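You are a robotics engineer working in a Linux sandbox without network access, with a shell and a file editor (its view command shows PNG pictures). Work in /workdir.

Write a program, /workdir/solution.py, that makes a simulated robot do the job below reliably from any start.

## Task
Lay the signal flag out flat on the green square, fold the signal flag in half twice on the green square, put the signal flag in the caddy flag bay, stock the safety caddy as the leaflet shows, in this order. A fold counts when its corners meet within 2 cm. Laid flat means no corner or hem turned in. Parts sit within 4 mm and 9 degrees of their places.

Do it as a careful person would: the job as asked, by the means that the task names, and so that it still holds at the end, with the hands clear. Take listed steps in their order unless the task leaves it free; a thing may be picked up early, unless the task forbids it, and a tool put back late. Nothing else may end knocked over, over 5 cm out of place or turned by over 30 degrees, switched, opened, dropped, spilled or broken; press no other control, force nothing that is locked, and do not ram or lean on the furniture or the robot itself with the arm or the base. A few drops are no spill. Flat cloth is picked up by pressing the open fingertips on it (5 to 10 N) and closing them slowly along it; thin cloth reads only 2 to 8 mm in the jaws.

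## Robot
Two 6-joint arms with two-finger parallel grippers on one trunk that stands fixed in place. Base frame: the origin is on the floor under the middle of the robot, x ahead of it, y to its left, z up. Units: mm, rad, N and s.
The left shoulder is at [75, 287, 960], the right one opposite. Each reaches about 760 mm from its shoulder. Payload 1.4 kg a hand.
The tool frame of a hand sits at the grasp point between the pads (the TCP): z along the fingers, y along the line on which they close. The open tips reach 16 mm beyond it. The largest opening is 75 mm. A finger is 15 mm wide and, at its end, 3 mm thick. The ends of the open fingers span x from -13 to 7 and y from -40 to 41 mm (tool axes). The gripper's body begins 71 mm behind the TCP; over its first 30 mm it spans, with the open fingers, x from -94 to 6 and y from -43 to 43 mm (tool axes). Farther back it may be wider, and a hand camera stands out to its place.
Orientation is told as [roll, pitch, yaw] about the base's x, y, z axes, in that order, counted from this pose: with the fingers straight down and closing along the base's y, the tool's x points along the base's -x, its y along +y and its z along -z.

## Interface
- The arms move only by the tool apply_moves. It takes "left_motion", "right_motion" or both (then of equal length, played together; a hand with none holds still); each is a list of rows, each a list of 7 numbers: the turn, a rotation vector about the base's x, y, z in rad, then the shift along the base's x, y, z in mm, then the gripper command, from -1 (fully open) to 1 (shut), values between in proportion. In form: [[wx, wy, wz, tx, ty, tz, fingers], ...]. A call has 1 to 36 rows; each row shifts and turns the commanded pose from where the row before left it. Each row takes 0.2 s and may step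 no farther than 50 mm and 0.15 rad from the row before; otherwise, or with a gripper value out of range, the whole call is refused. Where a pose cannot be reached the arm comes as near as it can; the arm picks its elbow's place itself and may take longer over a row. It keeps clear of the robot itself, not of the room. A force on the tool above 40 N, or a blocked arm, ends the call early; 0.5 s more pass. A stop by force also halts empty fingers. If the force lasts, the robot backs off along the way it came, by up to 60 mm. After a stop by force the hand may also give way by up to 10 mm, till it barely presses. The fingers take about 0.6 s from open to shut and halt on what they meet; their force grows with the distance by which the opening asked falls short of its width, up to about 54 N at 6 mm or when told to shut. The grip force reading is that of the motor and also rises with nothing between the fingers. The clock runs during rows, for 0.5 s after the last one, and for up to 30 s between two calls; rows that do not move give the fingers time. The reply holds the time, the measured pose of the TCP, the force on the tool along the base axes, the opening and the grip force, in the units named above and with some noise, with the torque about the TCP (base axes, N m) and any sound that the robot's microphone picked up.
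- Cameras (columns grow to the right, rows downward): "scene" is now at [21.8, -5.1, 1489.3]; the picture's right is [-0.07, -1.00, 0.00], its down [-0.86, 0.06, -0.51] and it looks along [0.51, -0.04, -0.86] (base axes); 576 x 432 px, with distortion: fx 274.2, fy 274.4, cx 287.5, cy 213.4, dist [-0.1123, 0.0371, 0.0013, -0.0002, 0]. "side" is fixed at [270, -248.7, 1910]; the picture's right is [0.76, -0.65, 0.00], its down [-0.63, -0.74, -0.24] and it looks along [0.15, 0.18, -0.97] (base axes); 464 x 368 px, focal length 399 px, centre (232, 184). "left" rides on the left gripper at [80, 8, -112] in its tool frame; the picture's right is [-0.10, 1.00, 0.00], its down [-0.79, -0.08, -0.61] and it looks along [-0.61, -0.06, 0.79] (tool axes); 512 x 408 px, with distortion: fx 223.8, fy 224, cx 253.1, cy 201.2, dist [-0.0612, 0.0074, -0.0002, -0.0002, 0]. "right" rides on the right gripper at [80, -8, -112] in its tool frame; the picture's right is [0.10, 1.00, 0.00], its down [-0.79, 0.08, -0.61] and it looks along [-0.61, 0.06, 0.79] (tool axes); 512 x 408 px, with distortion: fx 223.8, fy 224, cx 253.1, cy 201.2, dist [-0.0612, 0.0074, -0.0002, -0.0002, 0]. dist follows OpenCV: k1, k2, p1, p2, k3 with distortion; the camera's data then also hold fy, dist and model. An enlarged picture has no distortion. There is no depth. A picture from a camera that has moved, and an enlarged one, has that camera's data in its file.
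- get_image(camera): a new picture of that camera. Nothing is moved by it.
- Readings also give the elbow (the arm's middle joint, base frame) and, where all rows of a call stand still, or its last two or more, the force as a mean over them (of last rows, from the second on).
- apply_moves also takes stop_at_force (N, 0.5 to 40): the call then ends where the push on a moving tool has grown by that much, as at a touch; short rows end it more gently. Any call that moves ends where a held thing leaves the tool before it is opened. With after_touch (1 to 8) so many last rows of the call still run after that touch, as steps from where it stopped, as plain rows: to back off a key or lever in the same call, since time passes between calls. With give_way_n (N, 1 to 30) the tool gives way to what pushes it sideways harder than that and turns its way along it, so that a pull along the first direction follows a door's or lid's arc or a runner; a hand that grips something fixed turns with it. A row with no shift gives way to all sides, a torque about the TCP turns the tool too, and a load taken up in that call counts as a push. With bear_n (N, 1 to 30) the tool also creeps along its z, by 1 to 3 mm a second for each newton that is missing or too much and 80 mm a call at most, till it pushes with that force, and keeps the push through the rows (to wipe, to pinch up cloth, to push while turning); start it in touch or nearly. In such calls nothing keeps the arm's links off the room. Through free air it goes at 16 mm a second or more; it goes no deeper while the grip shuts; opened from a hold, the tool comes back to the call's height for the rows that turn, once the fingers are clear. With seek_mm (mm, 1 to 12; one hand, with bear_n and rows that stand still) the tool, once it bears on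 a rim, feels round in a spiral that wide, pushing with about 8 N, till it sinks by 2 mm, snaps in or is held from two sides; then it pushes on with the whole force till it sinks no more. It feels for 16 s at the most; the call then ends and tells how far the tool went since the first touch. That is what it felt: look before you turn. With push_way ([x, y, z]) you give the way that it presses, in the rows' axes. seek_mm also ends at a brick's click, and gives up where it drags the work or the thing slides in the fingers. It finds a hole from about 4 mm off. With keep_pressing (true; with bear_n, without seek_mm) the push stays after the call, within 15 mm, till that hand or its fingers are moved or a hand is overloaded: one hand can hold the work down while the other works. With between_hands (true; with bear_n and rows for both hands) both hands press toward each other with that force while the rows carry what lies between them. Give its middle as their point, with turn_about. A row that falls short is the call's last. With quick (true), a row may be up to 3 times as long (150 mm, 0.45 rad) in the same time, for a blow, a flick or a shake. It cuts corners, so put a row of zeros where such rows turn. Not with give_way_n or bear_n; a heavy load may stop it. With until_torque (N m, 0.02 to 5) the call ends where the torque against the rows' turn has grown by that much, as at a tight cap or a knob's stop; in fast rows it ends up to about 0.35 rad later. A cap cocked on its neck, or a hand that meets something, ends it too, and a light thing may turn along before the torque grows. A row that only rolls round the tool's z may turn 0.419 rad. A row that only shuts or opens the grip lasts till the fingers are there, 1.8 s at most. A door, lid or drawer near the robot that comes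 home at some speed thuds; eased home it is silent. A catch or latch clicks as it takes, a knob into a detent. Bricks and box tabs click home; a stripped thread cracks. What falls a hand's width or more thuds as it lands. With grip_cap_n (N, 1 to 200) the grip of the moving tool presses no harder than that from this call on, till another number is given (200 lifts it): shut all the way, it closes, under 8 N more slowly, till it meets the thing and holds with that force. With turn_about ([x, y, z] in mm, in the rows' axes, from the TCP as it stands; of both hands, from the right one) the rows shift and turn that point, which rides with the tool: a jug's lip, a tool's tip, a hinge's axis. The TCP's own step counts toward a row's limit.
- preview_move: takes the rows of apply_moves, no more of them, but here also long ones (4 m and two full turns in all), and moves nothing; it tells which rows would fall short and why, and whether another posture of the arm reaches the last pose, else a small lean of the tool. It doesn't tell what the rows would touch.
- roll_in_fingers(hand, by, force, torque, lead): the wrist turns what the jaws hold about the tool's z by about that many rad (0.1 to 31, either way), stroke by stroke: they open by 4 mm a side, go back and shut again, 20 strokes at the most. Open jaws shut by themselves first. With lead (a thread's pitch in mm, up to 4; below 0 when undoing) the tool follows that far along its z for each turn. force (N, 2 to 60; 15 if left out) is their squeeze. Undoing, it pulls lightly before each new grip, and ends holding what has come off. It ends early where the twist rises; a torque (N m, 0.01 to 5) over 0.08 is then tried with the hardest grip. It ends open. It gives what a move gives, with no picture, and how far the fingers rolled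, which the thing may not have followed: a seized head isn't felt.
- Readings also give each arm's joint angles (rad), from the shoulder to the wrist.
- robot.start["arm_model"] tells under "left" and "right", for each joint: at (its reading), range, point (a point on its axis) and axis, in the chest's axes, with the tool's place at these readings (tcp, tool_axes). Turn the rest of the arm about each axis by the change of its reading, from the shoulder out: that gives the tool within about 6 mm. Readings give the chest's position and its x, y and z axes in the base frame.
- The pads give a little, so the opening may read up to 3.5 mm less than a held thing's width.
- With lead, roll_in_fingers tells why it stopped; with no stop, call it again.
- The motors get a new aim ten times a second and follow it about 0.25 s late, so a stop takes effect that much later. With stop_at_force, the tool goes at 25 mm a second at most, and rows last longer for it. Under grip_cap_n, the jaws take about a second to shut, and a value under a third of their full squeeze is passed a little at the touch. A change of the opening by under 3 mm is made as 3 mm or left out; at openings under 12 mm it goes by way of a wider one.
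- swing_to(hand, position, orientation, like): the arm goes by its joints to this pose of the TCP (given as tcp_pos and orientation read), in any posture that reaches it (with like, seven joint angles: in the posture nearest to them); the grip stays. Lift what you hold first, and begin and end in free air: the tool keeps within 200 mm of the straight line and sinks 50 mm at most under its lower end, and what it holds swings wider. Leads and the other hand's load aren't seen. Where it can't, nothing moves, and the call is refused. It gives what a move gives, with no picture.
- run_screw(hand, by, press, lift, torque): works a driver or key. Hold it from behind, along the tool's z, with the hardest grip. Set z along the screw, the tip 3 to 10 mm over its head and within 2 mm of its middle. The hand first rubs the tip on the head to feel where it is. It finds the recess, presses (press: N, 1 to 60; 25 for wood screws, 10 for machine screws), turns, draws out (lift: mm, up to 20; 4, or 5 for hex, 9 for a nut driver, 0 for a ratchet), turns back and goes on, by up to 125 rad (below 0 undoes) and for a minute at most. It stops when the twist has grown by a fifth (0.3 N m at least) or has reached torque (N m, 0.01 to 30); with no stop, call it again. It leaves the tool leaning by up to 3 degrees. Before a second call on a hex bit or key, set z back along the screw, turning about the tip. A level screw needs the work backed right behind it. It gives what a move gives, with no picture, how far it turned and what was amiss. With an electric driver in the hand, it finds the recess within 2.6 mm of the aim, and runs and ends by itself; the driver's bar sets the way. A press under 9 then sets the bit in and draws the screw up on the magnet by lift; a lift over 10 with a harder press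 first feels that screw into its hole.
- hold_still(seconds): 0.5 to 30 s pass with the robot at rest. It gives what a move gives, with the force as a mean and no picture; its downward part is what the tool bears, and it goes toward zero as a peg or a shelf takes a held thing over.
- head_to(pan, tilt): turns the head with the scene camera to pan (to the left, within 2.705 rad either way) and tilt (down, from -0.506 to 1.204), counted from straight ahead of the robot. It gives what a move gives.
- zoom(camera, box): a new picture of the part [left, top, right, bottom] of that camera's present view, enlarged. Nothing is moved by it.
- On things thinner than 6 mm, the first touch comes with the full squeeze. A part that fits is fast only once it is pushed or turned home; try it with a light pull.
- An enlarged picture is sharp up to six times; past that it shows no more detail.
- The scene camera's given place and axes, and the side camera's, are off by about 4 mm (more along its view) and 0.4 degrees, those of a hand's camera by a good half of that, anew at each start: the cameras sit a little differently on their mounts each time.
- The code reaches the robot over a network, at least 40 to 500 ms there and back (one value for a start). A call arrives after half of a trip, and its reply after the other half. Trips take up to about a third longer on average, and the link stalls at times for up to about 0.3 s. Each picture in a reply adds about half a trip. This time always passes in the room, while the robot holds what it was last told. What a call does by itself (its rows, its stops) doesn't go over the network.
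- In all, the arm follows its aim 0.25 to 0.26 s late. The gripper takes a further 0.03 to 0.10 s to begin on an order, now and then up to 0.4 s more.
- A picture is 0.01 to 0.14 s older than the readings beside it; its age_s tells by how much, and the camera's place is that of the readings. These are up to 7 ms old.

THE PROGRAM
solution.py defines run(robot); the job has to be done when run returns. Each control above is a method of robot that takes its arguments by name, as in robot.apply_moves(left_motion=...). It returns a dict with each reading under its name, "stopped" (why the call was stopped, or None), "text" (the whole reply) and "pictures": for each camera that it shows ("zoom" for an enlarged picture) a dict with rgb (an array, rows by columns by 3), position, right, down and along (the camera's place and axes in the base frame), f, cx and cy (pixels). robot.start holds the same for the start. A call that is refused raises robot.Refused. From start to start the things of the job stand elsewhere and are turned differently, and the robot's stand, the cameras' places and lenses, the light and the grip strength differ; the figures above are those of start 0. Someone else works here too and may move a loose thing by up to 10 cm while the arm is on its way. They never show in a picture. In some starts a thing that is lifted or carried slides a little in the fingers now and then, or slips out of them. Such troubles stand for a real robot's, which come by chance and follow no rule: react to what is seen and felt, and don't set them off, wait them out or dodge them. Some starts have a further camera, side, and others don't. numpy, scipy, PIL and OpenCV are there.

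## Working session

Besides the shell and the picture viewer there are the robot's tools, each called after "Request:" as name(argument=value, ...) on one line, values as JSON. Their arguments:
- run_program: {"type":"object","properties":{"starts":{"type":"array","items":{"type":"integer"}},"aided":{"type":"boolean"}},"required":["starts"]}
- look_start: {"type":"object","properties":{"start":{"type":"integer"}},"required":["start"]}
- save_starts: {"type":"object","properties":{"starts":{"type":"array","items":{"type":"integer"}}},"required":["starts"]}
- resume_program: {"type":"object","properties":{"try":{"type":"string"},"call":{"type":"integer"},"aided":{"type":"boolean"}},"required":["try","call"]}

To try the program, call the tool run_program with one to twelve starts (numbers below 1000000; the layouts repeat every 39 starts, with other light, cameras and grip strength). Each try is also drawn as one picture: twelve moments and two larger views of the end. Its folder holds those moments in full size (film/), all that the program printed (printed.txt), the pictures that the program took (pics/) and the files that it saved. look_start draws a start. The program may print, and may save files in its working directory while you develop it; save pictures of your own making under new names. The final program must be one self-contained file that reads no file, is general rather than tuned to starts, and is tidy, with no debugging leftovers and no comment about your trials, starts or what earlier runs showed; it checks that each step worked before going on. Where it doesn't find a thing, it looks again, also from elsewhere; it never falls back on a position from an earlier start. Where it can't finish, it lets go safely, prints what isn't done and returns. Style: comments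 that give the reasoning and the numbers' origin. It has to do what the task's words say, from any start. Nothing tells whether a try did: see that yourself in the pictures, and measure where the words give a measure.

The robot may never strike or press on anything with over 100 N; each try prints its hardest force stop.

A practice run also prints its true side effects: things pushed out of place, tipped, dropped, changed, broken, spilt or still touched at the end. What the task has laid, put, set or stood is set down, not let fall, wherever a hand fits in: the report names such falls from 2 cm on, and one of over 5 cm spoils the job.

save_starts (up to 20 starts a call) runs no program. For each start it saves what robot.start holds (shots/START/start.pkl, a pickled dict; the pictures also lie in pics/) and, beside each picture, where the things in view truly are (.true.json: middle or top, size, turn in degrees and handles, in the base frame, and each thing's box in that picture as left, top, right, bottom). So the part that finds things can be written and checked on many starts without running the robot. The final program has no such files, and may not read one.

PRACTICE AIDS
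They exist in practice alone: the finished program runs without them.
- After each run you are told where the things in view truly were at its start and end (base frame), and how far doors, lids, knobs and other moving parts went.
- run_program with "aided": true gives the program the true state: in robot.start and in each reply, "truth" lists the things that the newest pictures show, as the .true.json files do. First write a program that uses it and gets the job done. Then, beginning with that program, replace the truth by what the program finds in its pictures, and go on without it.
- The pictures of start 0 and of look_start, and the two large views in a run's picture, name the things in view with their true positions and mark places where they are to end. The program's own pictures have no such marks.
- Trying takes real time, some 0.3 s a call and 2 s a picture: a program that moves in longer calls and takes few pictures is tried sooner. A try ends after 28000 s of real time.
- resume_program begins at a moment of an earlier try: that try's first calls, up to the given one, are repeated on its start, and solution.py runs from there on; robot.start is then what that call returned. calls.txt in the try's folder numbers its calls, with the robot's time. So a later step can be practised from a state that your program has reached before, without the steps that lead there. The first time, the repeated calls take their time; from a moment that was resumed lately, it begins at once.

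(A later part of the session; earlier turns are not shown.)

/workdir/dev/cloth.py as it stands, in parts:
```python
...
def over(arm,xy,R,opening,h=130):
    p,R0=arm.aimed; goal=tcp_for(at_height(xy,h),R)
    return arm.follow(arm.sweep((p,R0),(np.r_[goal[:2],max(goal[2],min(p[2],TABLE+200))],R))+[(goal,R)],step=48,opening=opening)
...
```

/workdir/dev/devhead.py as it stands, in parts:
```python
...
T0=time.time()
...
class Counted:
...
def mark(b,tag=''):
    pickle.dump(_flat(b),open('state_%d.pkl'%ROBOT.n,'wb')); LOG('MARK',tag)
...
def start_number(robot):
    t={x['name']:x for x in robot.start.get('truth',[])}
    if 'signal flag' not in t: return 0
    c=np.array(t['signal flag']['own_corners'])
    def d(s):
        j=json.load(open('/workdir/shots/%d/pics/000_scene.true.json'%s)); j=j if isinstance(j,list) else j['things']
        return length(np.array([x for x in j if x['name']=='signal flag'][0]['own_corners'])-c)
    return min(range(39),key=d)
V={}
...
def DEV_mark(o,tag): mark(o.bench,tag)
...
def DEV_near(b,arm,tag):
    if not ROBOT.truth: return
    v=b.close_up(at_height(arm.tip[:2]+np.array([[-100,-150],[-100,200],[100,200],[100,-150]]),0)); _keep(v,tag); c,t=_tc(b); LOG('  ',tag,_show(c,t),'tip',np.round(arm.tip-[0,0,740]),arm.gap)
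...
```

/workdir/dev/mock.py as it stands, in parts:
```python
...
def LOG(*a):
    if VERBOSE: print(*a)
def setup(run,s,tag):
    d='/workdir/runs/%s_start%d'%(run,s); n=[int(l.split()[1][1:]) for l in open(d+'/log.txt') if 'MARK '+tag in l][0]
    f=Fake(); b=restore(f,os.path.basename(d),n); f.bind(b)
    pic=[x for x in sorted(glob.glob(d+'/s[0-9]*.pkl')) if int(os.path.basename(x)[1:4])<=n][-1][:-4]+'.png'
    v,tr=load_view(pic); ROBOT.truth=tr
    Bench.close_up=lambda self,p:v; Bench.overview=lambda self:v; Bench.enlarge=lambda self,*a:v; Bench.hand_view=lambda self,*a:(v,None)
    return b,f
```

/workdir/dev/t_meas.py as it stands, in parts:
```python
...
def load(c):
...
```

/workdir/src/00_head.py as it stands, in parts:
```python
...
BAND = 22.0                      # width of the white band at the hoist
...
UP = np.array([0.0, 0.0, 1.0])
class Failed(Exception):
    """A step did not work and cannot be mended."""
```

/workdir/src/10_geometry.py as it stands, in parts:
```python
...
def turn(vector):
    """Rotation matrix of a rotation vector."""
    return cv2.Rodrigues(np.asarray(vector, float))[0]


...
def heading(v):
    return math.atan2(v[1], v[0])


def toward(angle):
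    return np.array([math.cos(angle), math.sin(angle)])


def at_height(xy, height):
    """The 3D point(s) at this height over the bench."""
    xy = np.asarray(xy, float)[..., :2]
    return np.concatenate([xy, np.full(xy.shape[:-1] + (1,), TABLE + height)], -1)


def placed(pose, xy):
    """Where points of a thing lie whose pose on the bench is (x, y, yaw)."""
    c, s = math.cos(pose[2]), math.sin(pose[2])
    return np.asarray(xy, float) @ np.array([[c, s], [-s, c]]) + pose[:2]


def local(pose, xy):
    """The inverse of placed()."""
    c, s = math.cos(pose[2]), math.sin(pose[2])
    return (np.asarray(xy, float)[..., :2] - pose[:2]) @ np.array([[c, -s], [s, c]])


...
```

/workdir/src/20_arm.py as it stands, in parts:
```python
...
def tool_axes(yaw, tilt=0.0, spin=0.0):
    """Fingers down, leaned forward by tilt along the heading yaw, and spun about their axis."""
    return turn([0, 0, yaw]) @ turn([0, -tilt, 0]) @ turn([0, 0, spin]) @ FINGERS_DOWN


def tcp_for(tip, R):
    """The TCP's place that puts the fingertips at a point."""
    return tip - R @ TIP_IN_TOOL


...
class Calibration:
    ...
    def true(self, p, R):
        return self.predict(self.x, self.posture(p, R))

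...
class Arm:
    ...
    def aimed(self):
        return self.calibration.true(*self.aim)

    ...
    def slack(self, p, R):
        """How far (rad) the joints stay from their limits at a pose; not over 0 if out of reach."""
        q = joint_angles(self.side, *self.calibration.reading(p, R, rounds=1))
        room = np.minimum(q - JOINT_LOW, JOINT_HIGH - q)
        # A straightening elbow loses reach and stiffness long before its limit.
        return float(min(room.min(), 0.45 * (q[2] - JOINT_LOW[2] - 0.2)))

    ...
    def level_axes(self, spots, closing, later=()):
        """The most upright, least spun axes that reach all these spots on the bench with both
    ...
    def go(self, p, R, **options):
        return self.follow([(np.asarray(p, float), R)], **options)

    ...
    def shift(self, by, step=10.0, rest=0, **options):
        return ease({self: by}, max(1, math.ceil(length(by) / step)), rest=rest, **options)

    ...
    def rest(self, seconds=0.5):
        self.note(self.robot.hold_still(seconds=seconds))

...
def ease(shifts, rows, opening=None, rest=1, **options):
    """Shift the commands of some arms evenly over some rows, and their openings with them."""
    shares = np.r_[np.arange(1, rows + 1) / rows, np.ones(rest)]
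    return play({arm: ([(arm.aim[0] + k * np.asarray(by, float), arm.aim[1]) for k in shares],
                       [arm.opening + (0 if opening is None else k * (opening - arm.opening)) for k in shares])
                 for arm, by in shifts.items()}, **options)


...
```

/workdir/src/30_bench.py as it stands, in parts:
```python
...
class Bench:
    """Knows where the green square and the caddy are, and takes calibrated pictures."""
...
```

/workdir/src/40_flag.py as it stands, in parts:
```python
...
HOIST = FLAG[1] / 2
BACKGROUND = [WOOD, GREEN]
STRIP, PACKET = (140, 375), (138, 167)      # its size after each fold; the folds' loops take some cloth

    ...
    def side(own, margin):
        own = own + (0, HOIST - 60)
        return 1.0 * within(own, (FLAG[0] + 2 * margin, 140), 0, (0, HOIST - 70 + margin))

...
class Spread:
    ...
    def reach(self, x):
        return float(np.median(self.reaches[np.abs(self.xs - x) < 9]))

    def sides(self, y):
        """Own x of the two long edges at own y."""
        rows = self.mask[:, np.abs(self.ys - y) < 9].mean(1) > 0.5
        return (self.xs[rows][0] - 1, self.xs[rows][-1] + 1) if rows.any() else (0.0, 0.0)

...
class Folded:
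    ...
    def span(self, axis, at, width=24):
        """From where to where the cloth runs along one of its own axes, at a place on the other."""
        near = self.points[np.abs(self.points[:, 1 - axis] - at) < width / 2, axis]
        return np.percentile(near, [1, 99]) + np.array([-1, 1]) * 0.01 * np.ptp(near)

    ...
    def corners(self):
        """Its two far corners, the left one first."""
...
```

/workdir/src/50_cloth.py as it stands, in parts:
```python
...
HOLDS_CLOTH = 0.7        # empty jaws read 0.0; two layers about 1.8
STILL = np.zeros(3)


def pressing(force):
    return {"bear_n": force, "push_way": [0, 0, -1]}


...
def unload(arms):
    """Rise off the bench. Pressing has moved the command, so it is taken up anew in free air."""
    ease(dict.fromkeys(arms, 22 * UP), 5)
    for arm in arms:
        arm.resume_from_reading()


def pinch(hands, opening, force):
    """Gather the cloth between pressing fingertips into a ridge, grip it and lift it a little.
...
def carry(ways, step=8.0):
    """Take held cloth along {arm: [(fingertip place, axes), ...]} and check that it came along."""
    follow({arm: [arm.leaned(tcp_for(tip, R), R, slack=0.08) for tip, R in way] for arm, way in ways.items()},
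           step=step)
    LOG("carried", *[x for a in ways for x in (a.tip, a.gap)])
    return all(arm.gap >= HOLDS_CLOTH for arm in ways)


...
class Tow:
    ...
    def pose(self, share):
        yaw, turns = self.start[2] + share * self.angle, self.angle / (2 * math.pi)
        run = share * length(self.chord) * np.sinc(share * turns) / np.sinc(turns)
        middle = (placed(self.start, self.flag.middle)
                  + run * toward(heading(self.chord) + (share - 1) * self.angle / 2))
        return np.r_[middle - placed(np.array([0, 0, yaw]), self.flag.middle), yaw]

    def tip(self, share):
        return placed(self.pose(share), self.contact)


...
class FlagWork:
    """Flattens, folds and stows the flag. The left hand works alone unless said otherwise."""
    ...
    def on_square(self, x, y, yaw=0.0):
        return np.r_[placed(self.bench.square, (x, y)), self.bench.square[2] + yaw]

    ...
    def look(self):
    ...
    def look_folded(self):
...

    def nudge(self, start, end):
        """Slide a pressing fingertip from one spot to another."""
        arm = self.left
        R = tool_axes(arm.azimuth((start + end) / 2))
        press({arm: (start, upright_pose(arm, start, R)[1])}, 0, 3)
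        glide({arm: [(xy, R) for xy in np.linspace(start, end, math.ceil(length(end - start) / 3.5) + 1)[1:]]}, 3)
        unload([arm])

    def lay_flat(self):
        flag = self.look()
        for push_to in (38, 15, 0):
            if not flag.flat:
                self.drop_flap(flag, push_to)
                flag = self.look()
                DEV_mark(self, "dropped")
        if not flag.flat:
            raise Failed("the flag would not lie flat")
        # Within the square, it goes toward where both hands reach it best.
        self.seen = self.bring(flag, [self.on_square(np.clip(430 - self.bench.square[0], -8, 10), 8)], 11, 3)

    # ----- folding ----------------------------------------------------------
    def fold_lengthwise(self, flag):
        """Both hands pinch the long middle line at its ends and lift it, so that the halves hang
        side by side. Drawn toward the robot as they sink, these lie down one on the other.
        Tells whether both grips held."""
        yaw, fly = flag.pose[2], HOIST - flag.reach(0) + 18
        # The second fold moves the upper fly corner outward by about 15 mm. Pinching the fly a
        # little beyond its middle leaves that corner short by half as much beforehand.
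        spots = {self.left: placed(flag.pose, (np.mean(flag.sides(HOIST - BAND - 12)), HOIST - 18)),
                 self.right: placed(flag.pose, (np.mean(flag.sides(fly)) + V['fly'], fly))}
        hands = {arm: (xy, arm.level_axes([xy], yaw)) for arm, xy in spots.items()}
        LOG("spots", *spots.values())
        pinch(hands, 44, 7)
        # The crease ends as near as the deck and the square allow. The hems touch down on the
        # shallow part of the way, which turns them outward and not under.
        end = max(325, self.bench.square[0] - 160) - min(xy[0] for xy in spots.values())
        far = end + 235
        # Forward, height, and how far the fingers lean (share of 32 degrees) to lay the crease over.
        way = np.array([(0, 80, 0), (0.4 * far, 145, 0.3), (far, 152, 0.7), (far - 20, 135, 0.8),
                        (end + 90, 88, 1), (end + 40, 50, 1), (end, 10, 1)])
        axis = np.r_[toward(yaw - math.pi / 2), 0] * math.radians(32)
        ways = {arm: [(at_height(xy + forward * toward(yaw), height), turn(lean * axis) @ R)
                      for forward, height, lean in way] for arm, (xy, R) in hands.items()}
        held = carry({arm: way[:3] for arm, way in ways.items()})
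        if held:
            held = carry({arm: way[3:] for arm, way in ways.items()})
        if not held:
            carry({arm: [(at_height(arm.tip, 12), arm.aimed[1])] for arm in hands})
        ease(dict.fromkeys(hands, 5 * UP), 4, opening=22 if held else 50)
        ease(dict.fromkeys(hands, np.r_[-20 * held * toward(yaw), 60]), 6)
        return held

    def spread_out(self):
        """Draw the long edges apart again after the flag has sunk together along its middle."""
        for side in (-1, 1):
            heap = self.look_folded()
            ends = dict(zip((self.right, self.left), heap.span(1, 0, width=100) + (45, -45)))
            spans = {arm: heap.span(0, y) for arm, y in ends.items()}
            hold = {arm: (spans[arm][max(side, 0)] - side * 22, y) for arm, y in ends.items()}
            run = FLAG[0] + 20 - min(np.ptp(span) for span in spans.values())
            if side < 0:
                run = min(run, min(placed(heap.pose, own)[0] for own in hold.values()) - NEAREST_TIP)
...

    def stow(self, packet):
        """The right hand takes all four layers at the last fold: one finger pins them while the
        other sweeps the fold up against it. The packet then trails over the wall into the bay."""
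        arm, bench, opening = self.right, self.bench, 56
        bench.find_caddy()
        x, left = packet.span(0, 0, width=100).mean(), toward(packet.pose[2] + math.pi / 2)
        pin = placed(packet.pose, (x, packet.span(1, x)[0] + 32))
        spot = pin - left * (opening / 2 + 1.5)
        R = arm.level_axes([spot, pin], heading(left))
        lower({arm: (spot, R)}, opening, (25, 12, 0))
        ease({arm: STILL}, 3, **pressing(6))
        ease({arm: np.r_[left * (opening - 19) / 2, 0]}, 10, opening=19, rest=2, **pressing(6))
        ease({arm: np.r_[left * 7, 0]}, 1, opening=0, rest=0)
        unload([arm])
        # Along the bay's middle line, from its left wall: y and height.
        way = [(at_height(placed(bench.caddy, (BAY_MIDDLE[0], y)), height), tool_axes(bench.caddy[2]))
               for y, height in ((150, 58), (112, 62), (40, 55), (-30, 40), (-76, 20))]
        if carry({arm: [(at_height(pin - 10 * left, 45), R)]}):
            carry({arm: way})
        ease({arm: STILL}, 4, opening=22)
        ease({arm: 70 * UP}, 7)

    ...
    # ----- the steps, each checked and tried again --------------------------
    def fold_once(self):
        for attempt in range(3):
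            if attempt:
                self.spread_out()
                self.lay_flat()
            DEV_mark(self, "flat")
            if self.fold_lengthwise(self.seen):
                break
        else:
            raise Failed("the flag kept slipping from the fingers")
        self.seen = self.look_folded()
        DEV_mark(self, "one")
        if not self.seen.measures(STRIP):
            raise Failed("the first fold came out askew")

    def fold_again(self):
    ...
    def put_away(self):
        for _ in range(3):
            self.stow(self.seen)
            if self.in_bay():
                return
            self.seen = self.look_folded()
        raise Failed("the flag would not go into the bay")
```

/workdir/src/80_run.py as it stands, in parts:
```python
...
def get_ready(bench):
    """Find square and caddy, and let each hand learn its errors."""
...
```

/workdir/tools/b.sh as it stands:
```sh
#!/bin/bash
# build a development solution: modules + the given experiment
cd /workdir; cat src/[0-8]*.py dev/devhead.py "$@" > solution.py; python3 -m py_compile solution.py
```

```bash
cd /workdir && grep -B1 -A12 -m1 "spots" runs/137_start66/log.txt | cut -c1-170; grep -A8 -m1 "spots" runs/139_start66/log.txt | cut -c1-170; awk '$1>=153 && $1<=168' runs/137_start66/trace.txt | cut -c1-120 | head -30; ls runs/137_start66/*.py runs/137* -d | head; ls dev/old50*; grep -n "slip\|AGAIN" runs/13[5-9]*/log.txt | head -20
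```

```text
 582 #140 MARK flat
 582 #140 spots [396.75 351.  ] [398.44   8.91]
 602 #146 down [-0.64 -1.2   2.98] [-0.85  0.53  9.7 ] [-0.47 -1.02  1.  ] [-0.58 -0.17  8.55]
 660 #149 pinched 1.8 1.8
 662 #150    pinched 272,369,0 270,-7,0 524,-11,0 519,367,0 top 30 open 0.85 Bw 376 Cw 377
 706 #151 carried [557.22 348.32 893.88] 1.8 [559.18   7.89 895.75] 1.8
 708 #152    up 546,365,24 561,-6,22 567,-13,30 561,363,29 top 167 open 0.10 Bw 366 Cw 373
 769 #154 carried [322.39 353.05 750.63] 1.8 [326.39  11.11 754.68] 1.8
 771 #155    laid 444,374,0 452,-3,0 452,-7,1 440,371,3 top 23 open 0.45 Bw -304 Cw -307
 796 #161 FOLDED [380. 184.   1.] [139. 376.] 444,374,0 451,-3,0 450,-6,0 439,371,1 top 14 open 0.47 {'AD': 6, 'BC': 3, 'AB': 377, 'DC': 377, 'AC': 380, 'BD': 374}
 796 #161 MARK one
 797 #161 MARK fold the flag once
 797 #161 spots [323.5  189.15] [390.79 189.74] [444.35 373.06] [449.91  -4.6 ]
 827 #166 down [ 1.08 -0.06  3.73] [ 2.13 -1.55 10.47]
 638 #138 spots [401.77 348.49] [393.49   6.56]
 655 #144 down [-0.62 -1.27  2.73] [-0.08  1.24 10.24] [-0.09 -1.05  1.97] [0.08 1.35 9.66]
 687 #147 pinched 1.8 0.0
 706 #152 down [-0.6  -0.11  1.83] [ 1.56  1.89 10.11]
 742 #155 pinched 1.8
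 775 #156 carried [564.82 342.79 893.56] 1.8 [554.83   1.44 894.67] 1.8
 831 #158 carried [331.37 351.48 749.81] 1.8 [323.57  10.59 753.78] 1.8
 856 #164 FOLDED [381. 182.  -4.] [137. 377.] 458,364,0 434,-11,0 425,-17,0 460,356,1 top 16 open 0.47 {'AD': 8, 'BC': 11, 'AB': 376, 'DC': 375, 'AC': 383, 'BD': 368}
 856 #164 MARK one
153 356.6 left 36 {} [315.9, 352.1, 771.2] [-0.572, -0.014, 1.545] [0.4, -0.6, 2.2] [-0.01, 0.06, 0.05] 1.8 19.8 None []
153 356.6 right 36 {} [321.0, 13.6, 774.8] [-0.549, -0.012, 1.55] [-0.1, -0.4, 1.2] [-0.04, 0.01, 0.0] 1.8 18.6 None []
154 357.5 left 1 {} [311.1, 352.6, 766.3] [-0.574, -0.016, 1.545] [0.5, -0.8, 1.9] [0.0, 0.09, 0.0] 1.8 19.8 None []
154 357.5 right 1 {} [315.9, 14.4, 770.0] [-0.55, -0.014, 1.548] [0.0, -0.4, 0.4] [0.02, 0.02, 0.09] 1.8 17.9 None []
156 359.6 left 5 {} [315.2, 354.7, 772.1] [-0.598, -0.03, 1.541] [1.9, 0.1, -3.1] [0.02, -0.03, 0.05] 21.6 0.0 None []
156 359.6 right 5 {} [316.9, 15.5, 771.4] [-0.558, -0.017, 1.544] [0.8, 0.0, -1.6] [0.0, 0.01, 0.03] 21.6 0.1 None []
157 361.7 left 7 {} [295.5, 356.2, 831.3] [-0.595, -0.035, 1.545] [0.4, -0.7, -1.0] [0.04, -0.02, 0.05] 21.6 0.1 None []
157 361.7 right 7 {} [295.9, 15.6, 830.6] [-0.559, -0.014, 1.545] [0.5, 0.0, -0.6] [0.03, 0.04, 0.04] 21.6 0.2 None []
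158 364.6 left 11 {} [106.7, 633.3, 985.0] [0.0, -0.307, 1.407] [-0.3, 0.5, 0.0] [0.03, -0.03, 0.01] 21.6 0.0 None []
159 371.0 right 28 {} [94.9, -621.5, 986.0] [-0.042, -0.274, -1.41] [0.3, -1.3, 1.2] [-0.04, 0.02, 0.01] 21.6 0.1 None [
162 376.4 left 18 {} [314.2, 187.5, 818.2] [-0.019, -0.005, -0.019] [-0.3, 1.2, -0.2] [-0.01, 0.0, -0.08] 72.4 0.0 None 
163 377.9 left 4 {} [317.5, 186.4, 776.3] [-0.024, -0.019, -0.018] [0.0, 0.1, 0.9] [-0.02, 0.05, -0.04] 72.4 0.0 None []
164 379.4 left 4 {} [319.4, 184.2, 762.6] [-0.023, -0.018, -0.017] [-1.3, 1.4, 0.1] [0.02, 0.02, -0.01] 72.4 0.0 None []
165 381.0 left 4 {} [319.2, 184.7, 755.5] [-0.021, -0.016, -0.014] [2.8, -1.4, 16.8] [0.45, -0.02, -0.04] 72.4 0.0 None 
166 382.5 left 4 {'bear_n': 6, 'push_way': [0, 0, -1]} [320.0, 184.5, 756.9] [-0.023, -0.019, -0.014] [1.7, -1.4, 7.2] [
167 386.4 left 15 {'bear_n': 6, 'push_way': [0, 0, -1]} [318.3, 184.4, 756.3] [-0.019, -0.017, -0.014] [-0.5, 0.5, 6.8] 
168 387.7 left 1 {} [318.2, 184.2, 756.3] [-0.023, -0.016, -0.014] [-2.2, 0.6, 9.0] [0.02, -0.07, -0.01] 2.2 31.0 None [
runs/137_start61
runs/137_start66
runs/137_start66/solution.py
runs/137_start68
runs/137_start70
runs/137_start71
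runs/137_start73
runs/137_start74
runs/137_start75
runs/137_start76
dev/old50.py
dev/old50b.py
dev/old50c.py
dev/old50d.py
dev/old50e.py
runs/135_start22/log.txt:19: 107 #57 {'inset': 44, 'bite': 30, 'ahead': 14, 'lean': 34, 'limit': 640, 'slip': None}
runs/135_start22/log.txt:165:1795 #290 AGAIN shear pin tube
runs/135_start22/log.txt:182:1908 #312 AGAIN shear pin tube
runs/135_start22/log.txt:199:1989 #334 AGAIN shear pin tube
runs/135_start22/log.txt:216:2079 #356 AGAIN shear pin tube
runs/135_start22/log.txt:233:2160 #378 AGAIN shear pin tube
runs/135_start22/log.txt:250:2242 #400 AGAIN shear pin tube
runs/135_start22/log.txt:267:2337 #422 AGAIN shear pin tube
runs/135_start22/log.txt:284:2425 #444 AGAIN shear pin tube
runs/135_start23/log.txt:19:  96 #57 {'inset': 44, 'bite': 30, 'ahead': 14, 'lean': 48, 'limit': 640, 'slip': ('left', 0, 45)}
runs/135_start24/log.txt:19: 107 #57 {'inset': 34, 'bite': 30, 'ahead': 14, 'lean': 34, 'limit': 640, 'slip': None}
runs/135_start24/log.txt:177:1814 #312 AGAIN spare plug tube
runs/135_start25/log.txt:19:  98 #57 {'inset': 34, 'bite': 30, 'ahead': 14, 'lean': 48, 'limit': 640, 'slip': None}
runs/135_start26/log.txt:19:  97 #57 {'inset': 44, 'bite': 30, 'ahead': 14, 'lean': 34, 'limit': 640, 'slip': None}
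runs/135_start27/log.txt:19: 120 #57 {'inset': 44, 'bite': 30, 'ahead': 14, 'lean': 48, 'limit': 640, 'slip': None}
runs/135_start27/log.txt:154:1924 #292 AGAIN signal horn
runs/135_start27/log.txt:176:2079 #320 AGAIN signal horn
runs/135_start27/log.txt:188:2165 #338 AGAIN signal horn
runs/135_start27/log.txt:199:2241 #355 AGAIN signal horn
runs/135_start27/log.txt:211:2317 #373 AGAIN signal horn
```

```bash
cd /workdir && grep -n -A14 -m1 "spots" runs/137_start75/log.txt | cut -c1-190; for f in runs/1[0-3][0-9]_*/log.txt; do awk -v f=$f '/ carried /{n=NF; if ($NF<0.7 || (NF>12 && $8<0.7)) print f, $0}' $f; done | cut -c1-170 | head -30
```

```text
71: 605 #140 spots [440.48 350.47] [431.4    8.58]
72- 622 #146 down [0.36 0.09 1.01] [-1.99 -0.27  7.77] [-0.33 -0.51 -5.35] [0.24 0.44 7.01]
73- 655 #149 STOPPED stopped in row 6 (right hand): the held thing left the tool; the commanded pose is now the measured one
74- 655 #149 pinched 0.0 0.3
75- 669 #155 down [-0.85 -1.3   0.35] [-2.32  0.36 10.2 ] [-0.21  0.65 -5.39] [0.08 0.05 6.06]
76- 751 #158 pinched 1.7 1.7
77- 754 #159    pinched 337,367,0 322,-7,0 541,-16,0 544,362,0 top 24 open 0.72 Bw 374 Cw 377
78- 767 #160 STOPPED stopped in row 3 (right hand): the held thing left the tool; the commanded pose is now the measured one
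79- 767 #160 carried [441.12 350.55 773.38] 1.7 [431.06  10.34 764.95] 0.0
80- 769 #161    up 340,372,0 321,-1,0 547,-10,0 536,368,3 top 37 open 0.72 Bw 373 Cw 377
81- 774 #162 carried [439.98 349.53 753.27] 1.7 [431.75   9.64 755.07] 0.0
82- 775 #163    lowered 339,372,0 320,-3,0 547,-12,0 540,366,0 top 18 open 0.73 Bw 375 Cw 377
83- 791 #169 FOLDED [437. 178.  -2.] [227. 368.] 339,372,0 320,-3,0 546,-13,0 546,365,0 top 16 open 0.73 {'AD': 207, 'BC': 226, 'AB': 376, 'DC': 378, 'AC': 438, 'BD': 432}
84- 791 #169 spread_out -1 dict_values([array([-112.57,  115.19]), array([-107.77,  105.05])]) 82.2
85- 811 #175 down [ 0.52  0.68 -4.74] [-0.56 -0.72  2.84] [-1.12  1.24  1.98] [-0.96 -1.19  6.45]
runs/132_start2/log.txt  776 #152 carried [422.43 233.24 838.1 ] 0.0 [ 424.93 -105.    838.72] 1.9
runs/135_start25/log.txt 1008 #170 carried [418.61 135.09 803.54] 0.0
runs/135_start28/log.txt 1077 #182 carried [558.39 339.1  892.65] 1.9 [554.08  -4.96 892.63] 0.0
runs/135_start28/log.txt 1110 #184 carried [554.69 339.79 753.48] 1.9 [549.88  -6.92 753.67] 0.0
runs/135_start32/log.txt 1177 #173 carried [413.21  27.74 800.96] 0.0
runs/136_start16/log.txt 1631 #251 carried [485.61 134.05 803.92] 0.0
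runs/136_start16/log.txt 1637 #253 carried [494.    62.11 756.62] 0.0
runs/137_start75/log.txt  767 #160 carried [441.12 350.55 773.38] 1.7 [431.06  10.34 764.95] 0.0
runs/137_start75/log.txt  774 #162 carried [439.98 349.53 753.27] 1.7 [431.75   9.64 755.07] 0.0
```

```bash
cd /workdir && cp src/50_cloth.py dev/old50f.py && python3 - <<'E'
import re
s=open('src/50_cloth.py').read()
a=s.index('    def nudge(self, start, end):'); b=s.index('    def lay_flat(self):')
s=s[:a]+s[b:]
a=s.index('    def fold_lengthwise(self, flag):'); b=s.index('    def stow(self, packet):')
s=s[:a]+'''    def fold_lengthwise(self, flag):
        """Both hands pinch the long middle line at its ends and lift it, so that the halves hang
        side by side. Drawn toward the robot as they sink, these lie down one on the other."""
        yaw, fly = flag.pose[2], HOIST - flag.reach(0) + 18
        # The limp fly's crease takes about 7 mm from the under half, and the second fold as much
        # again. Pinching beyond the middle makes up for that, shared between the two folds.
        spots = {self.left: placed(flag.pose, (np.mean(flag.sides(HOIST - BAND - 12)) + V['hoist'], HOIST - 18)),
                 self.right: placed(flag.pose, (np.mean(flag.sides(fly)) + V['fly'], fly))}
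        hands = {arm: (xy, arm.level_axes([xy], yaw + V['twist'])) for arm, xy in spots.items()}
        LOG("spots", *spots.values())
        pinch(hands, 44, 7)
        # The crease ends as near as the deck and the square allow. The hems touch down on the
        # shallow part of the way, which turns them outward and not under.
        end = max(325, self.bench.square[0] - 160) - min(xy[0] for xy in spots.values())
        far = end + 235
        # Forward, height, and how far the fingers lean (share of 32 degrees) to lay the crease over.
        way = np.array([(0, 80, 0), (0.4 * far, 145, 0.3), (far, 152, 0.7), (far - 20, 135, 0.8),
                        (end + 90, 88, 1), (end + 40, 50, 1), (end, 10, 1)])
        axis = np.r_[toward(yaw - math.pi / 2), 0] * math.radians(32)
        ways = {arm: [(at_height(xy + forward * toward(yaw), height), turn(lean * axis) @ R)
                      for forward, height, lean in way] for arm, (xy, R) in hands.items()}
        for _ in range(3):
            if carry({arm: way[:3] for arm, way in ways.items()}):
                break
            # A hand has lost the crease. It gathers it up again where it fell, with a wider
            # sweep, while the other holds its own end low.
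            fallen = {arm: (arm.tip[:2], R) for arm, (_, R) in hands.items()}
            carry({arm: [(at_height(xy, 25), R)] for arm, (xy, R) in fallen.items()})
            pinch({arm: spot for arm, spot in fallen.items() if arm.gap < HOLDS_CLOTH}, 66, 7)
        else:
            raise Failed("the flag kept slipping from the fingers")
        self.left.rest(SWING)
        if not carry({arm: way[3:] for arm, way in ways.items()}):
            carry({arm: way[-1:] for arm, way in ways.items()})
        ease(dict.fromkeys(hands, 5 * UP), 4, opening=22)
        ease(dict.fromkeys(hands, np.r_[-20 * toward(yaw), 60]), 6)

    def take_middle(self, strip):
        """Grip the strip in its middle, by a ridge that runs right across it."""
        arm, (hoist, fly) = self.left, strip.corners()
        # The fold runs square to the line between the corners that are to meet. The pinch turns
        # the halves against each other by about half a degree, which is allowed for.
        line = np.r_[(hoist + fly) / 2, heading(hoist - fly) - math.pi / 2 + V['skew']]
        spot = local(strip.pose, placed(line, (-70, 0)))
        near, far = strip.span(0, spot[1], width=60) - local(strip.pose, line[:2])[0]
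        # The band makes the hoist half the longer one in the fold's loop, by about 6 mm.
        start, middle = placed(line, [(near + 15, V['bias']), ((near + far) / 2 + V['far'], V['bias'])])
        R = tool_axes(line[2])
        LOG("spots", start, middle, hoist, fly)
        # Only beside the crease does a pinch raise both layers. The ridge stays standing, so it
        # can be taken again in its middle, from where the strip hangs square.
        pinch({arm: (start, R)}, 72, 6)
        carry({arm: [(at_height(start, 32), R)]})
        ease({arm: STILL}, 6, opening=72, rest=3)
        arm.go(tcp_for(at_height(middle, 32), R), R, step=8)
        arm.shift(at_height(middle, 8) - arm.tip, step=6, rest=1)
        ease({arm: at_height(middle, -2) - arm.tip}, 3)
        ease({arm: STILL}, 3, **pressing(5))
        LOG("redown", arm.tip - at_height(middle, 0))
        ease({arm: STILL}, 10, opening=19, rest=1, **pressing(5))
        ease({arm: STILL}, 1, opening=0, rest=0)
        unload([arm])

    def hang_and_lay(self, rise, fall):
        """Carry the held fold up until the halves hang free, then lay them down to the right,
        through places (y on the square, height). Tells whether the grip held."""
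        # A long shallow drag draws the under half out straight. It ends where the right hand
        # can reach the fold, with room for a finger between fold and caddy.
        arm, square = self.left, self.bench.square
        rise, fall = ([(at_height(self.on_square(max(-85, 305 - square[0]), y), height), tool_axes(square[2]))
                       for y, height in places] for places in (rise, fall))
        if not carry({arm: rise}, step=16):
            return False
        arm.rest(SWING)
        return carry({arm: fall}, step=10)

    def fold_across(self, strip):
        """The strip is lifted by its middle and laid down doubled, as in the first fold."""
        arm = self.left
        self.take_middle(strip)
        if (carry({arm: [(at_height(arm.tip, 180), arm.aimed[1])]}, step=10)
                and self.hang_and_lay([(100, 190), (200, 190)],
                                      [(160, 160), (100, 140), (20, 115), (-60, 80), (-110, 50), (-140, 20), (-148, 10)])):
            DEV_near(self.bench, arm, "laid1")
            # The jaws hold 45 mm of the ridge, and with it any skew between the halves. Hung once
            # more by its top 13 mm alone, they swing into line under their own weight.
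            ease({arm: at_height(arm.tip, 8) - arm.tip}, 2)
            ease({arm: STILL}, 2, opening=14)
            top = arm.tip[2] + 32
            ease({arm: 32 * UP}, 6)
            ease({arm: (top - arm.tip[2]) * UP}, 2, rest=0)
            ease({arm: STILL}, 1, opening=0)
            if arm.gap >= HOLDS_CLOTH:
                self.hang_and_lay([(-120, 100), (-40, 160), (60, 222), (210, 222)],
                                  [(170, 192), (110, 164), (30, 132), (-50, 93), (-109, 50), (-152, 18)])
        ease({arm: STILL}, 4, opening=30)
        ease({arm: np.array([0, -10, 70])}, 6)

'''+s[b:]
a=s.index('    def fold_once(self):'); b=s.index('        self.seen = self.look_folded()\n        DEV_mark(self, "one")')
s=s[:a]+'''    def fold_once(self):
        self.fold_lengthwise(self.seen)
'''+s[b:]
s=s.replace('STILL = np.zeros(3)\n','SWING = 1.0              # s that hanging cloth is given to come to rest\nSTILL = np.zeros(3)\n')
open('src/50_cloth.py','w').write(s)
s=open('src/40_flag.py').read()
s=s.replace('(138, 167)','(138, 175)'); open('src/40_flag.py','w').write(s)
E
grep -h FOLDED runs/139*/log.txt | awk 'NR%2==0' | cut -c1-70; cat dev/mock.py | head -60; cat /tmp/m5.py; python3 - <<'E'
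import json
S=set()
for s in range(39):
    j=json.load(open('/workdir/shots/%d/pics/000_scene.true.json'%s)); j=j if isinstance(j,list) else j['things']
    S.add(tuple(round(v) for v in [x for x in j if x['name']=='green square'][0]['top'][:2]))
print(sorted(S))
E
```

```text
1197 #194 FOLDED [332. 157. -12.] [138. 165.] 401,232,0 411,220,1 416,
1406 #196 FOLDED [294.  60.  -6.] [140. 170.] 358,140,1 360,142,0 369,
1365 #204 FOLDED [389.  14. -10.] [151. 170.] 462,84,4 453,87,1 480,73
1386 #195 FOLDED [381. 108.  -9.] [142. 162.] 456,174,1 447,177,1 456,
1367 #203 FOLDED [291.  55.  -7.] [139. 167.] 370,127,0 361,128,0 357,
1457 #206 FOLDED [329.  53.  -1.] [142. 173.] 391,142,1 398,135,1 399,
1394 #197 FOLDED [297.  -2.  -5.] [134. 170.] 368,73,1 359,80,1 372,79
1358 #197 FOLDED [295. 109.  -4.] [137. 168.] 360,187,1 356,190,1 370,
1358 #203 FOLDED [345.  55.  -4.] [139. 172.] 414,138,0 406,129,0 395,
1456 #206 FOLDED [333. 105.  -7.] [146. 163.] 403,185,6 407,180,1 409,
1360 #214 FOLDED [325. 166.  -2.] [145. 173.] 395,243,1 386,252,0 396,
# offline dry run: kinematic robot, saved pictures
import os,sys,glob,pickle
os.makedirs('/tmp/mock',exist_ok=True); os.chdir('/tmp/mock')
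exec(open('/workdir/solution.py').read())
def load_view(f):
    d,tr=pickle.load(open(f[:-4]+'.pkl','rb'))
    v=object.__new__(View); vars(v).update(d); v.rgb=np.ascontiguousarray(cv2.imread(f)[:,:,::-1]); v.classes=colour_classes(v.rgb); v.smooth=cv2.GaussianBlur(v.rgb.astype(np.float32),(0,0),.7)
    return v,tr
class Fake:
    Refused=RuntimeError; start={}
    def __init__(s): s.low=9; s.rows=0
    def bind(s,b): s.b=b; s.p={a.side:[a.aim[0].copy(),a.aim[1].copy(),75.] for a in (b.left,b.right)}
    def reply(s):
        r={'stopped':None,'text':'','clock':0}
        for h,(p,R,g) in s.p.items():
            r.update({h+'_tcp_pos':p.tolist(),h+'_orientation':Rotation.from_matrix(R@FINGERS_DOWN.T).as_euler('xyz').tolist(),h+'_finger_gap':max(g,2.),h+'_wrist_force':[0,0,0],h+'_ft_torque':[0,0,0],h+'_grip_force':0})
        return r
    def hold_still(s,**k): return s.reply()
    head_to=hold_still
    def apply_moves(s,**k):
        for h in s.p:
            rows=k.get(h+'_motion',[]); assert len(rows)<=36; s.rows+=len(rows)
            for w in rows:
                assert length(w[:3])<=.15 and length(w[3:6])<=(150 if k.get("quick") else 50),w
                s.p[h]=[s.p[h][0]+w[3:6],turn(w[:3])@s.p[h][1],(1-w[6])*37.5]
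                q=joint_angles(h,*s.p[h][:2]); room=np.minimum(q-JOINT_LOW,JOINT_HIGH-q); s.low=min(s.low,room.min())
                if room.min()<.03: print('TIGHT',h,s.p[h][0].round(),room.round(2))
            if rows and VERBOSE: a=getattr(s.b,h); p,R=a.calibration.true(*s.p[h][:2]); print('  ',h,len(rows),(p+R@TIP_IN_TOOL).round(),'tilt',round(math.degrees(math.acos(min(1,-R[2,2])))),'gap',round(s.p[h][2]),{x:y for x,y in k.items() if 'motion' not in x and x!='push_way'})
        return s.reply()
VERBOSE=0
def LOG(*a):
    if VERBOSE: print(*a)
def setup(run,s,tag):
    d='/workdir/runs/%s_start%d'%(run,s); n=[int(l.split()[1][1:]) for l in open(d+'/log.txt') if 'MARK '+tag in l][0]
    f=Fake(); b=restore(f,os.path.basename(d),n); f.bind(b)
    pic=[x for x in sorted(glob.glob(d+'/s[0-9]*.pkl')) if int(os.path.basename(x)[1:4])<=n][-1][:-4]+'.png'
    v,tr=load_view(pic); ROBOT.truth=tr
    Bench.close_up=lambda self,p:v; Bench.overview=lambda self:v; Bench.enlarge=lambda self,*a:v; Bench.hand_view=lambda self,*a:(v,None)
    return b,f
exec(open('/workdir/dev/mock.py').read())
for s in (79,61,78):
    VERBOSE=s==79
    V.update(fly=4,bias=6,skew=0.01,far=20,rise=32)
    b,f=setup('137',s,'one'); w=FlagWork(b); w.seen=w.look_folded(); print(w.fold_across(w.seen),f.low)
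[(385, 65), (385, 115), (385, 165), (385, 215), (385, 265), (435, 65), (435, 115), (435, 165), (435, 215), (435, 265), (485, 65), (485, 115), (485, 165), (485, 215), (535, 215)]
```

```bash
cd /workdir && sed -i 's/(138, 175)/(140, 168)/' src/40_flag.py && cat > dev/e140.py <<'E'
def run(robot):
    n=start_number(robot); r=Counted(robot); LOG('start',n)
    V.update(hoist=1.5,fly=5.5,twist=[0,-0.035][n%2],bias=3,skew=0.008,far=8,limit=290,seconds=1900); LOG(V)
    try:
        b=Bench(r); get_ready(b); w=FlagWork(b); w.lay_flat(); mark(b,'flat')
        if time.time()-T0>1000: return
        w.fold_once(); w.fold_again(); w.put_away(); mark(b,'stowed')
    except SystemExit: LOG('LIMIT')
    except Failed as e: LOG('FAILED',e)
E
tools/b.sh dev/e140.py && cat > /tmp/m6.py <<'E'
exec(open('/workdir/dev/mock.py').read())
V.update(hoist=1.5,fly=5.5,twist=-0.035,bias=3,skew=0.008,far=8)
for run,s in (('137',79),('137',61),('137',78),('136',16)):
    VERBOSE=s==79
    b,f=setup(run,s,'flat'); w=FlagWork(b); w.seen=w.look(); w.fold_lengthwise(w.seen); print(s,b.square.round(),f.low)
    if run=='136': continue
    b,f=setup(run,s,'one'); w=FlagWork(b); w.seen=w.look_folded(); w.fold_across(w.seen); print(f.low)
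b,f=setup('137',79,'one'); a=b.right
for cx,cy in ((535,215),(435,265),(485,215),(385,65)):
    spot=np.array([cx+max(-85,305-cx)-10,cy-175.]); R=a.level_axes([spot,spot+(0,30)],math.pi/2-.07); print(cx,cy,np.degrees(math.acos(-R[2,2])),a.slack(tcp_for(at_height(spot+(0,30),5),R),R),a.slack(tcp_for(at_height(spot+(0,30),45),R),R))
E
python3 /tmp/m6.py 2>&1 | tail -70
```

```text
TIGHT right [505. 377. 874.] [ 1.49  0.67 -0.   -0.02  1.48  1.49]
TIGHT right [502. 377. 880.] [ 1.49  0.68 -0.   -0.03  1.47  1.49]
TIGHT right [498. 377. 887.] [ 1.49  0.68 -0.   -0.04  1.45  1.49]
TIGHT right [495. 377. 893.] [ 1.49  0.69 -0.   -0.05  1.44  1.49]
TIGHT right [491. 377. 900.] [ 1.49  0.7  -0.   -0.06  1.43  1.49]
TIGHT right [488. 377. 906.] [ 1.49  0.71 -0.   -0.07  1.41  1.49]
TIGHT right [480. 376. 907.] [ 1.49  0.71 -0.   -0.07  1.38  1.49]
TIGHT right [472. 376. 907.] [ 1.49  0.71 -0.   -0.07  1.35  1.49]
TIGHT right [465. 376. 908.] [ 1.48  0.71 -0.   -0.07  1.33  1.49]
TIGHT right [457. 376. 909.] [ 1.48  0.72 -0.   -0.07  1.3   1.49]
TIGHT right [449. 376. 910.] [ 1.48  0.72 -0.   -0.07  1.27  1.48]
TIGHT right [441. 376. 910.] [ 1.48  0.72 -0.   -0.07  1.24  1.48]
TIGHT right [434. 375. 911.] [ 1.47  0.72 -0.   -0.07  1.21  1.48]
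TIGHT right [439. 376. 907.] [ 1.48  0.71 -0.   -0.08  1.2   1.47]
TIGHT right [444. 376. 903.] [ 1.49  0.71 -0.   -0.08  1.19  1.46]
TIGHT right [449. 376. 898.] [ 1.5   0.7  -0.   -0.09  1.18  1.45]
TIGHT right [454. 376. 894.] [ 1.5   0.69 -0.   -0.09  1.17  1.44]
TIGHT right [461. 376. 891.] [ 1.51  0.69 -0.   -0.09  1.17  1.43]
TIGHT right [468. 376. 888.] [ 1.52  0.68 -0.   -0.09  1.17  1.42]
TIGHT right [476. 375. 885.] [ 1.53  0.68 -0.   -0.09  1.16  1.41]
TIGHT right [483. 375. 882.] [ 1.53  0.67 -0.   -0.08  1.16  1.4 ]
TIGHT right [490. 375. 880.] [ 1.54  0.67 -0.   -0.08  1.16  1.39]
TIGHT right [498. 375. 877.] [ 1.55  0.66 -0.   -0.08  1.15  1.38]
TIGHT right [505. 375. 874.] [ 1.56  0.66 -0.   -0.08  1.15  1.37]
TIGHT right [512. 375. 871.] [ 1.56  0.66 -0.   -0.08  1.15  1.36]
TIGHT right [520. 375. 868.] [ 1.57  0.65 -0.   -0.08  1.15  1.35]
TIGHT right [527. 375. 865.] [ 1.58  0.65 -0.   -0.08  1.14  1.34]
TIGHT right [534. 375. 862.] [ 1.59  0.64 -0.   -0.07  1.14  1.33]
TIGHT right [541. 375. 859.] [ 1.59  0.64 -0.   -0.07  1.14  1.32]
TIGHT right [549. 375. 857.] [ 1.6   0.63 -0.   -0.07  1.13  1.31]
TIGHT right [556. 375. 854.] [ 1.61  0.63 -0.   -0.07  1.13  1.3 ]
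TIGHT right [563. 375. 851.] [ 1.62  0.63 -0.   -0.07  1.13  1.29]
TIGHT right [571. 375. 848.] [ 1.62  0.62 -0.   -0.07  1.13  1.28]
TIGHT right [578. 375. 845.] [ 1.63  0.62 -0.   -0.07  1.12  1.27]
TIGHT right [584. 375. 840.] [ 1.63  0.61 -0.   -0.07  1.12  1.27]
TIGHT right [590. 375. 836.] [ 1.64  0.61 -0.   -0.07  1.13  1.26]
TIGHT right [597. 375. 831.] [ 1.64  0.6  -0.   -0.08  1.13  1.26]
TIGHT right [603. 375. 826.] [ 1.65  0.59 -0.   -0.08  1.13  1.25]
TIGHT right [609. 375. 821.] [ 1.65  0.59 -0.   -0.08  1.13  1.25]
TIGHT right [615. 375. 817.] [ 1.66  0.58 -0.   -0.08  1.14  1.25]
TIGHT right [621. 375. 812.] [ 1.66  0.57 -0.   -0.09  1.14  1.24]
TIGHT right [628. 376. 807.] [ 1.67  0.57 -0.   -0.09  1.14  1.24]
TIGHT right [632. 376. 802.] [ 1.67  0.56 -0.   -0.09  1.14  1.23]
TIGHT right [637. 376. 797.] [ 1.67  0.56 -0.   -0.09  1.14  1.23]
TIGHT right [642. 376. 792.] [ 1.68  0.55 -0.   -0.08  1.15  1.23]
TIGHT right [647. 376. 787.] [ 1.68  0.54 -0.   -0.08  1.15  1.22]
TIGHT right [652. 376. 782.] [ 1.68  0.54 -0.   -0.08  1.15  1.22]
TIGHT right [657. 376. 777.] [ 1.69  0.53 -0.   -0.08  1.15  1.21]
TIGHT right [662. 376. 772.] [ 1.69  0.53 -0.   -0.08  1.15  1.21]
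TIGHT right [667. 376. 767.] [ 1.7   0.52 -0.   -0.08  1.15  1.21]
TIGHT right [667. 376. 768.] [ 1.7   0.52 -0.   -0.08  1.15  1.21]
TIGHT right [667. 376. 770.] [ 1.7   0.52 -0.   -0.08  1.15  1.21]
TIGHT right [667. 376. 771.] [ 1.7   0.53 -0.   -0.08  1.15  1.21]
TIGHT right [667. 376. 772.] [ 1.7   0.53 -0.   -0.08  1.15  1.21]
TIGHT right [667. 376. 772.] [ 1.7   0.53 -0.   -0.08  1.15  1.21]
TIGHT left [692.  77. 803.] [ 2.28  0.55 -0.    0.79  0.79  0.71]
TIGHT left [696.  77. 813.] [ 2.28  0.56 -0.    0.77  0.79  0.71]
TIGHT left [696.  77. 813.] [ 2.28  0.56 -0.    0.77  0.79  0.71]
TIGHT right [670. 376. 782.] [ 1.7   0.54 -0.   -0.1   1.15  1.21]
TIGHT right [674. 376. 792.] [ 1.7   0.55 -0.   -0.11  1.16  1.2 ]
TIGHT right [677. 376. 802.] [ 1.7   0.56 -0.   -0.12  1.16  1.2 ]
TIGHT right [680. 376. 812.] [ 1.71  0.57 -0.   -0.13  1.16  1.2 ]
TIGHT right [684. 376. 822.] [ 1.71  0.58 -0.   -0.14  1.16  1.2 ]
TIGHT right [687. 376. 832.] [ 1.71  0.59 -0.   -0.15  1.16  1.19]
TIGHT right [687. 376. 832.] [ 1.71  0.59 -0.   -0.15  1.16  1.19]
16 [537. 216.   0.] -0.14999728157380762
535 215 18.00000000000001 0.1827801786708098 0.1539410323349619
435 265 8.999999999999984 0.17506179548797174 0.1446875677622709
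485 215 6.000000000000026 0.1769595214109727 0.147326947710358
385 65 0.0 0.6736300519054326 0.6584156329355625
```

```bash
cd /workdir && sed -i "s/,('136',16))/)/" /tmp/m6.py && python3 /tmp/m6.py 2>&1 | cut -c1-150 | tail -70; python3 - <<'E'
import json
for s in range(39):
    j=json.load(open('/workdir/shots/%d/pics/000_scene.true.json'%s)); j=j if isinstance(j,list) else j['things']
    print(s,tuple(round(v) for v in [x for x in j if x['name']=='green square'][0]['top'][:2]),end='; ')
E
for r in 137 139; do grep -H "MARK flat" runs/${r}_*/log.txt | awk '{printf "%s %s %s; ", $1,$2,$3}'; done
```

```text
   left 1 [444. 445. 738.] tilt 0 gap 0 {}
   right 1 [435. 103. 738.] tilt 21 gap 0 {}
   left 6 [444. 445. 760.] tilt 0 gap 0 {}
   right 6 [435. 103. 760.] tilt 21 gap 0 {}
pinched 2.0 2.0
   left 28 [569. 439. 892.] tilt 22 gap 0 {}
   right 28 [560.  97. 892.] tilt 38 gap 0 {}
carried [568.81 439.29 892.  ] 2.0 [559.86  97.33 892.  ] 2.0
   left 36 [339. 450. 755.] tilt 32 gap 0 {}
   right 36 [330. 108. 755.] tilt 38 gap 0 {}
   left 1 [334. 450. 750.] tilt 32 gap 0 {}
   right 1 [325. 108. 750.] tilt 38 gap 0 {}
carried [334.07 450.24 750.  ] 2.0 [325.12 108.29 750.  ] 2.0
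   left 5 [334. 450. 755.] tilt 32 gap 22 {}
   right 5 [325. 108. 755.] tilt 38 gap 22 {}
   left 7 [313. 452. 814.] tilt 32 gap 22 {}
   right 7 [305. 110. 815.] tilt 38 gap 22 {}
79 [436. 264.   0.] 0.2836937565621974
FOLDED [381. 273.   1.] [144. 372.] 427,475,0 451,97,0 452,93,1 431,468,4 top 18 open 0.46 {'AD': 9, 'BC': 4, 'AB': 379, 'DC': 376, 'AC': 383, 'BD': 3
spots [323.49 278.05] [388.19 281.5 ] [436.87 470.55] [454.02  92.56]
   left 13 [323. 278. 800.] tilt 0 gap 72 {}
   left 4 [323. 278. 760.] tilt 0 gap 72 {}
   left 4 [324. 278. 750.] tilt 0 gap 72 {}
   left 4 [324. 278. 738.] tilt 0 gap 72 {}
   left 4 [324. 278. 738.] tilt 0 gap 72 {'bear_n': 6}
down [ 0.08 -0.07 -1.94] [0. 0. 0.]
   left 15 [324. 278. 738.] tilt 0 gap 19 {'bear_n': 6}
   left 1 [324. 278. 738.] tilt 0 gap 0 {}
   left 6 [323. 278. 760.] tilt 0 gap 0 {}
pinched 2.0
   left 2 [323. 278. 772.] tilt 0 gap 0 {}
carried [323.49 278.05 772.  ] 2.0
   left 9 [323. 278. 772.] tilt 0 gap 72 {}
   left 9 [388. 282. 772.] tilt 0 gap 72 {}
   left 5 [388. 281. 748.] tilt 0 gap 72 {}
   left 4 [388. 281. 738.] tilt 0 gap 72 {}
   left 4 [388. 281. 738.] tilt 0 gap 72 {'bear_n': 5}
redown [ 0.04 -0.05 -1.97]
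   left 11 [388. 281. 738.] tilt 0 gap 19 {'bear_n': 5}
   left 1 [388. 281. 738.] tilt 0 gap 0 {}
   left 6 [388. 282. 760.] tilt 0 gap 0 {}
   left 17 [388. 282. 920.] tilt 0 gap 0 {}
carried [388.15 281.58 920.  ] 2.0
   left 13 [351. 464. 930.] tilt 0 gap 0 {}
carried [351.15 463.79 930.  ] 2.0
   left 36 [351. 162. 795.] tilt 0 gap 0 {}
   left 8 [351. 116. 750.] tilt 0 gap 0 {}
carried [351.26 115.79 750.  ] 2.0
   laid1 427,475,0 451,97,0 452,93,1 431,468,4 top 18 open 0.46 tip [351. 116.  10.] 2.0
   left 3 [351. 116. 748.] tilt 0 gap 0 {}
   left 3 [351. 116. 748.] tilt 0 gap 14 {}
   left 7 [351. 116. 780.] tilt 0 gap 14 {}
   left 2 [351. 116. 780.] tilt 0 gap 14 {}
   left 2 [351. 116. 780.] tilt 0 gap 0 {}
   left 30 [351. 474. 962.] tilt 2 gap 0 {}
carried [351.15 473.79 962.  ] 2.0
   left 36 [351. 170. 801.] tilt 0 gap 0 {}
   left 8 [351. 112. 758.] tilt 0 gap 0 {}
carried [351.26 111.79 758.  ] 2.0
   left 5 [351. 112. 758.] tilt 0 gap 30 {}
   left 7 [351. 102. 828.] tilt 0 gap 30 {}
0.07244629253847132
61 [434.  64.   0.] 0.23539946910950738
0.13133230010148358
78 [485. 215.   0.] 0.3187923856939744
0.07782329148181968
535 215 18.00000000000001 0.1827801786708098 0.1539410323349619
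435 265 8.999999999999984 0.17506179548797174 0.1446875677622709
485 215 6.000000000000026 0.1769595214109727 0.147326947710358
385 65 0.0 0.6736300519054326 0.6584156329355625
0 (485, 215); 1 (435, 265); 2 (385, 65); 3 (385, 165); 4 (385, 215); 5 (485, 165); 6 (435, 115); 7 (485, 65); 8 (435, 265); 9 (435, 215); 10 (435, 165); 11 (385, 165); 12 (385, 165); 13 (385, 115); 14 (385, 65); 15 (385, 115); 16 (535, 215); 17 (485, 115); 18 (435, 265); 19 (435, 165); 20 (435, 265); 21 (485, 215); 22 (435, 65); 23 (485, 115); 24 (385, 215); 25 (485, 215); 26 (435, 115); 27 (385, 165); 28 (435, 165); 29 (435, 165); 30 (385, 165); 31 (435, 165); 32 (385, 115); 33 (435, 265); 34 (385, 215); 35 (435, 215); 36 (435, 165); 37 (385, 265); 38 (435, 215); runs/137_start61/log.txt: 717 #142; runs/137_start66/log.txt: 582 #140; runs/137_start68/log.txt: 780 #150; runs/137_start70/log.txt: 645 #150; runs/137_start71/log.txt: 737 #142; runs/137_start73/log.txt: 731 #162; runs/137_start74/log.txt: 942 #189; runs/137_start75/log.txt: 605 #140; runs/137_start76/log.txt: 757 #151; runs/137_start77/log.txt: 624 #141; runs/137_start78/log.txt: 774 #179; runs/137_start79/log.txt: 562 #139; runs/139_start40/log.txt: 563 #137; runs/139_start51/log.txt: 603 #139; runs/139_start52/log.txt:1048 #203 MARK; runs/139_start56/log.txt: 595 #139; runs/139_start64/log.txt: 669 #138; runs/139_start66/log.txt: 638 #138; runs/139_start70/log.txt: 687 #149; runs/139_start71/log.txt: 606 #140; runs/139_start73/log.txt: 592 #140; runs/139_start75/log.txt: 649 #138; runs/139_start77/log.txt: 717 #149; runs/139_start79/log.txt: 677 #157; 
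```

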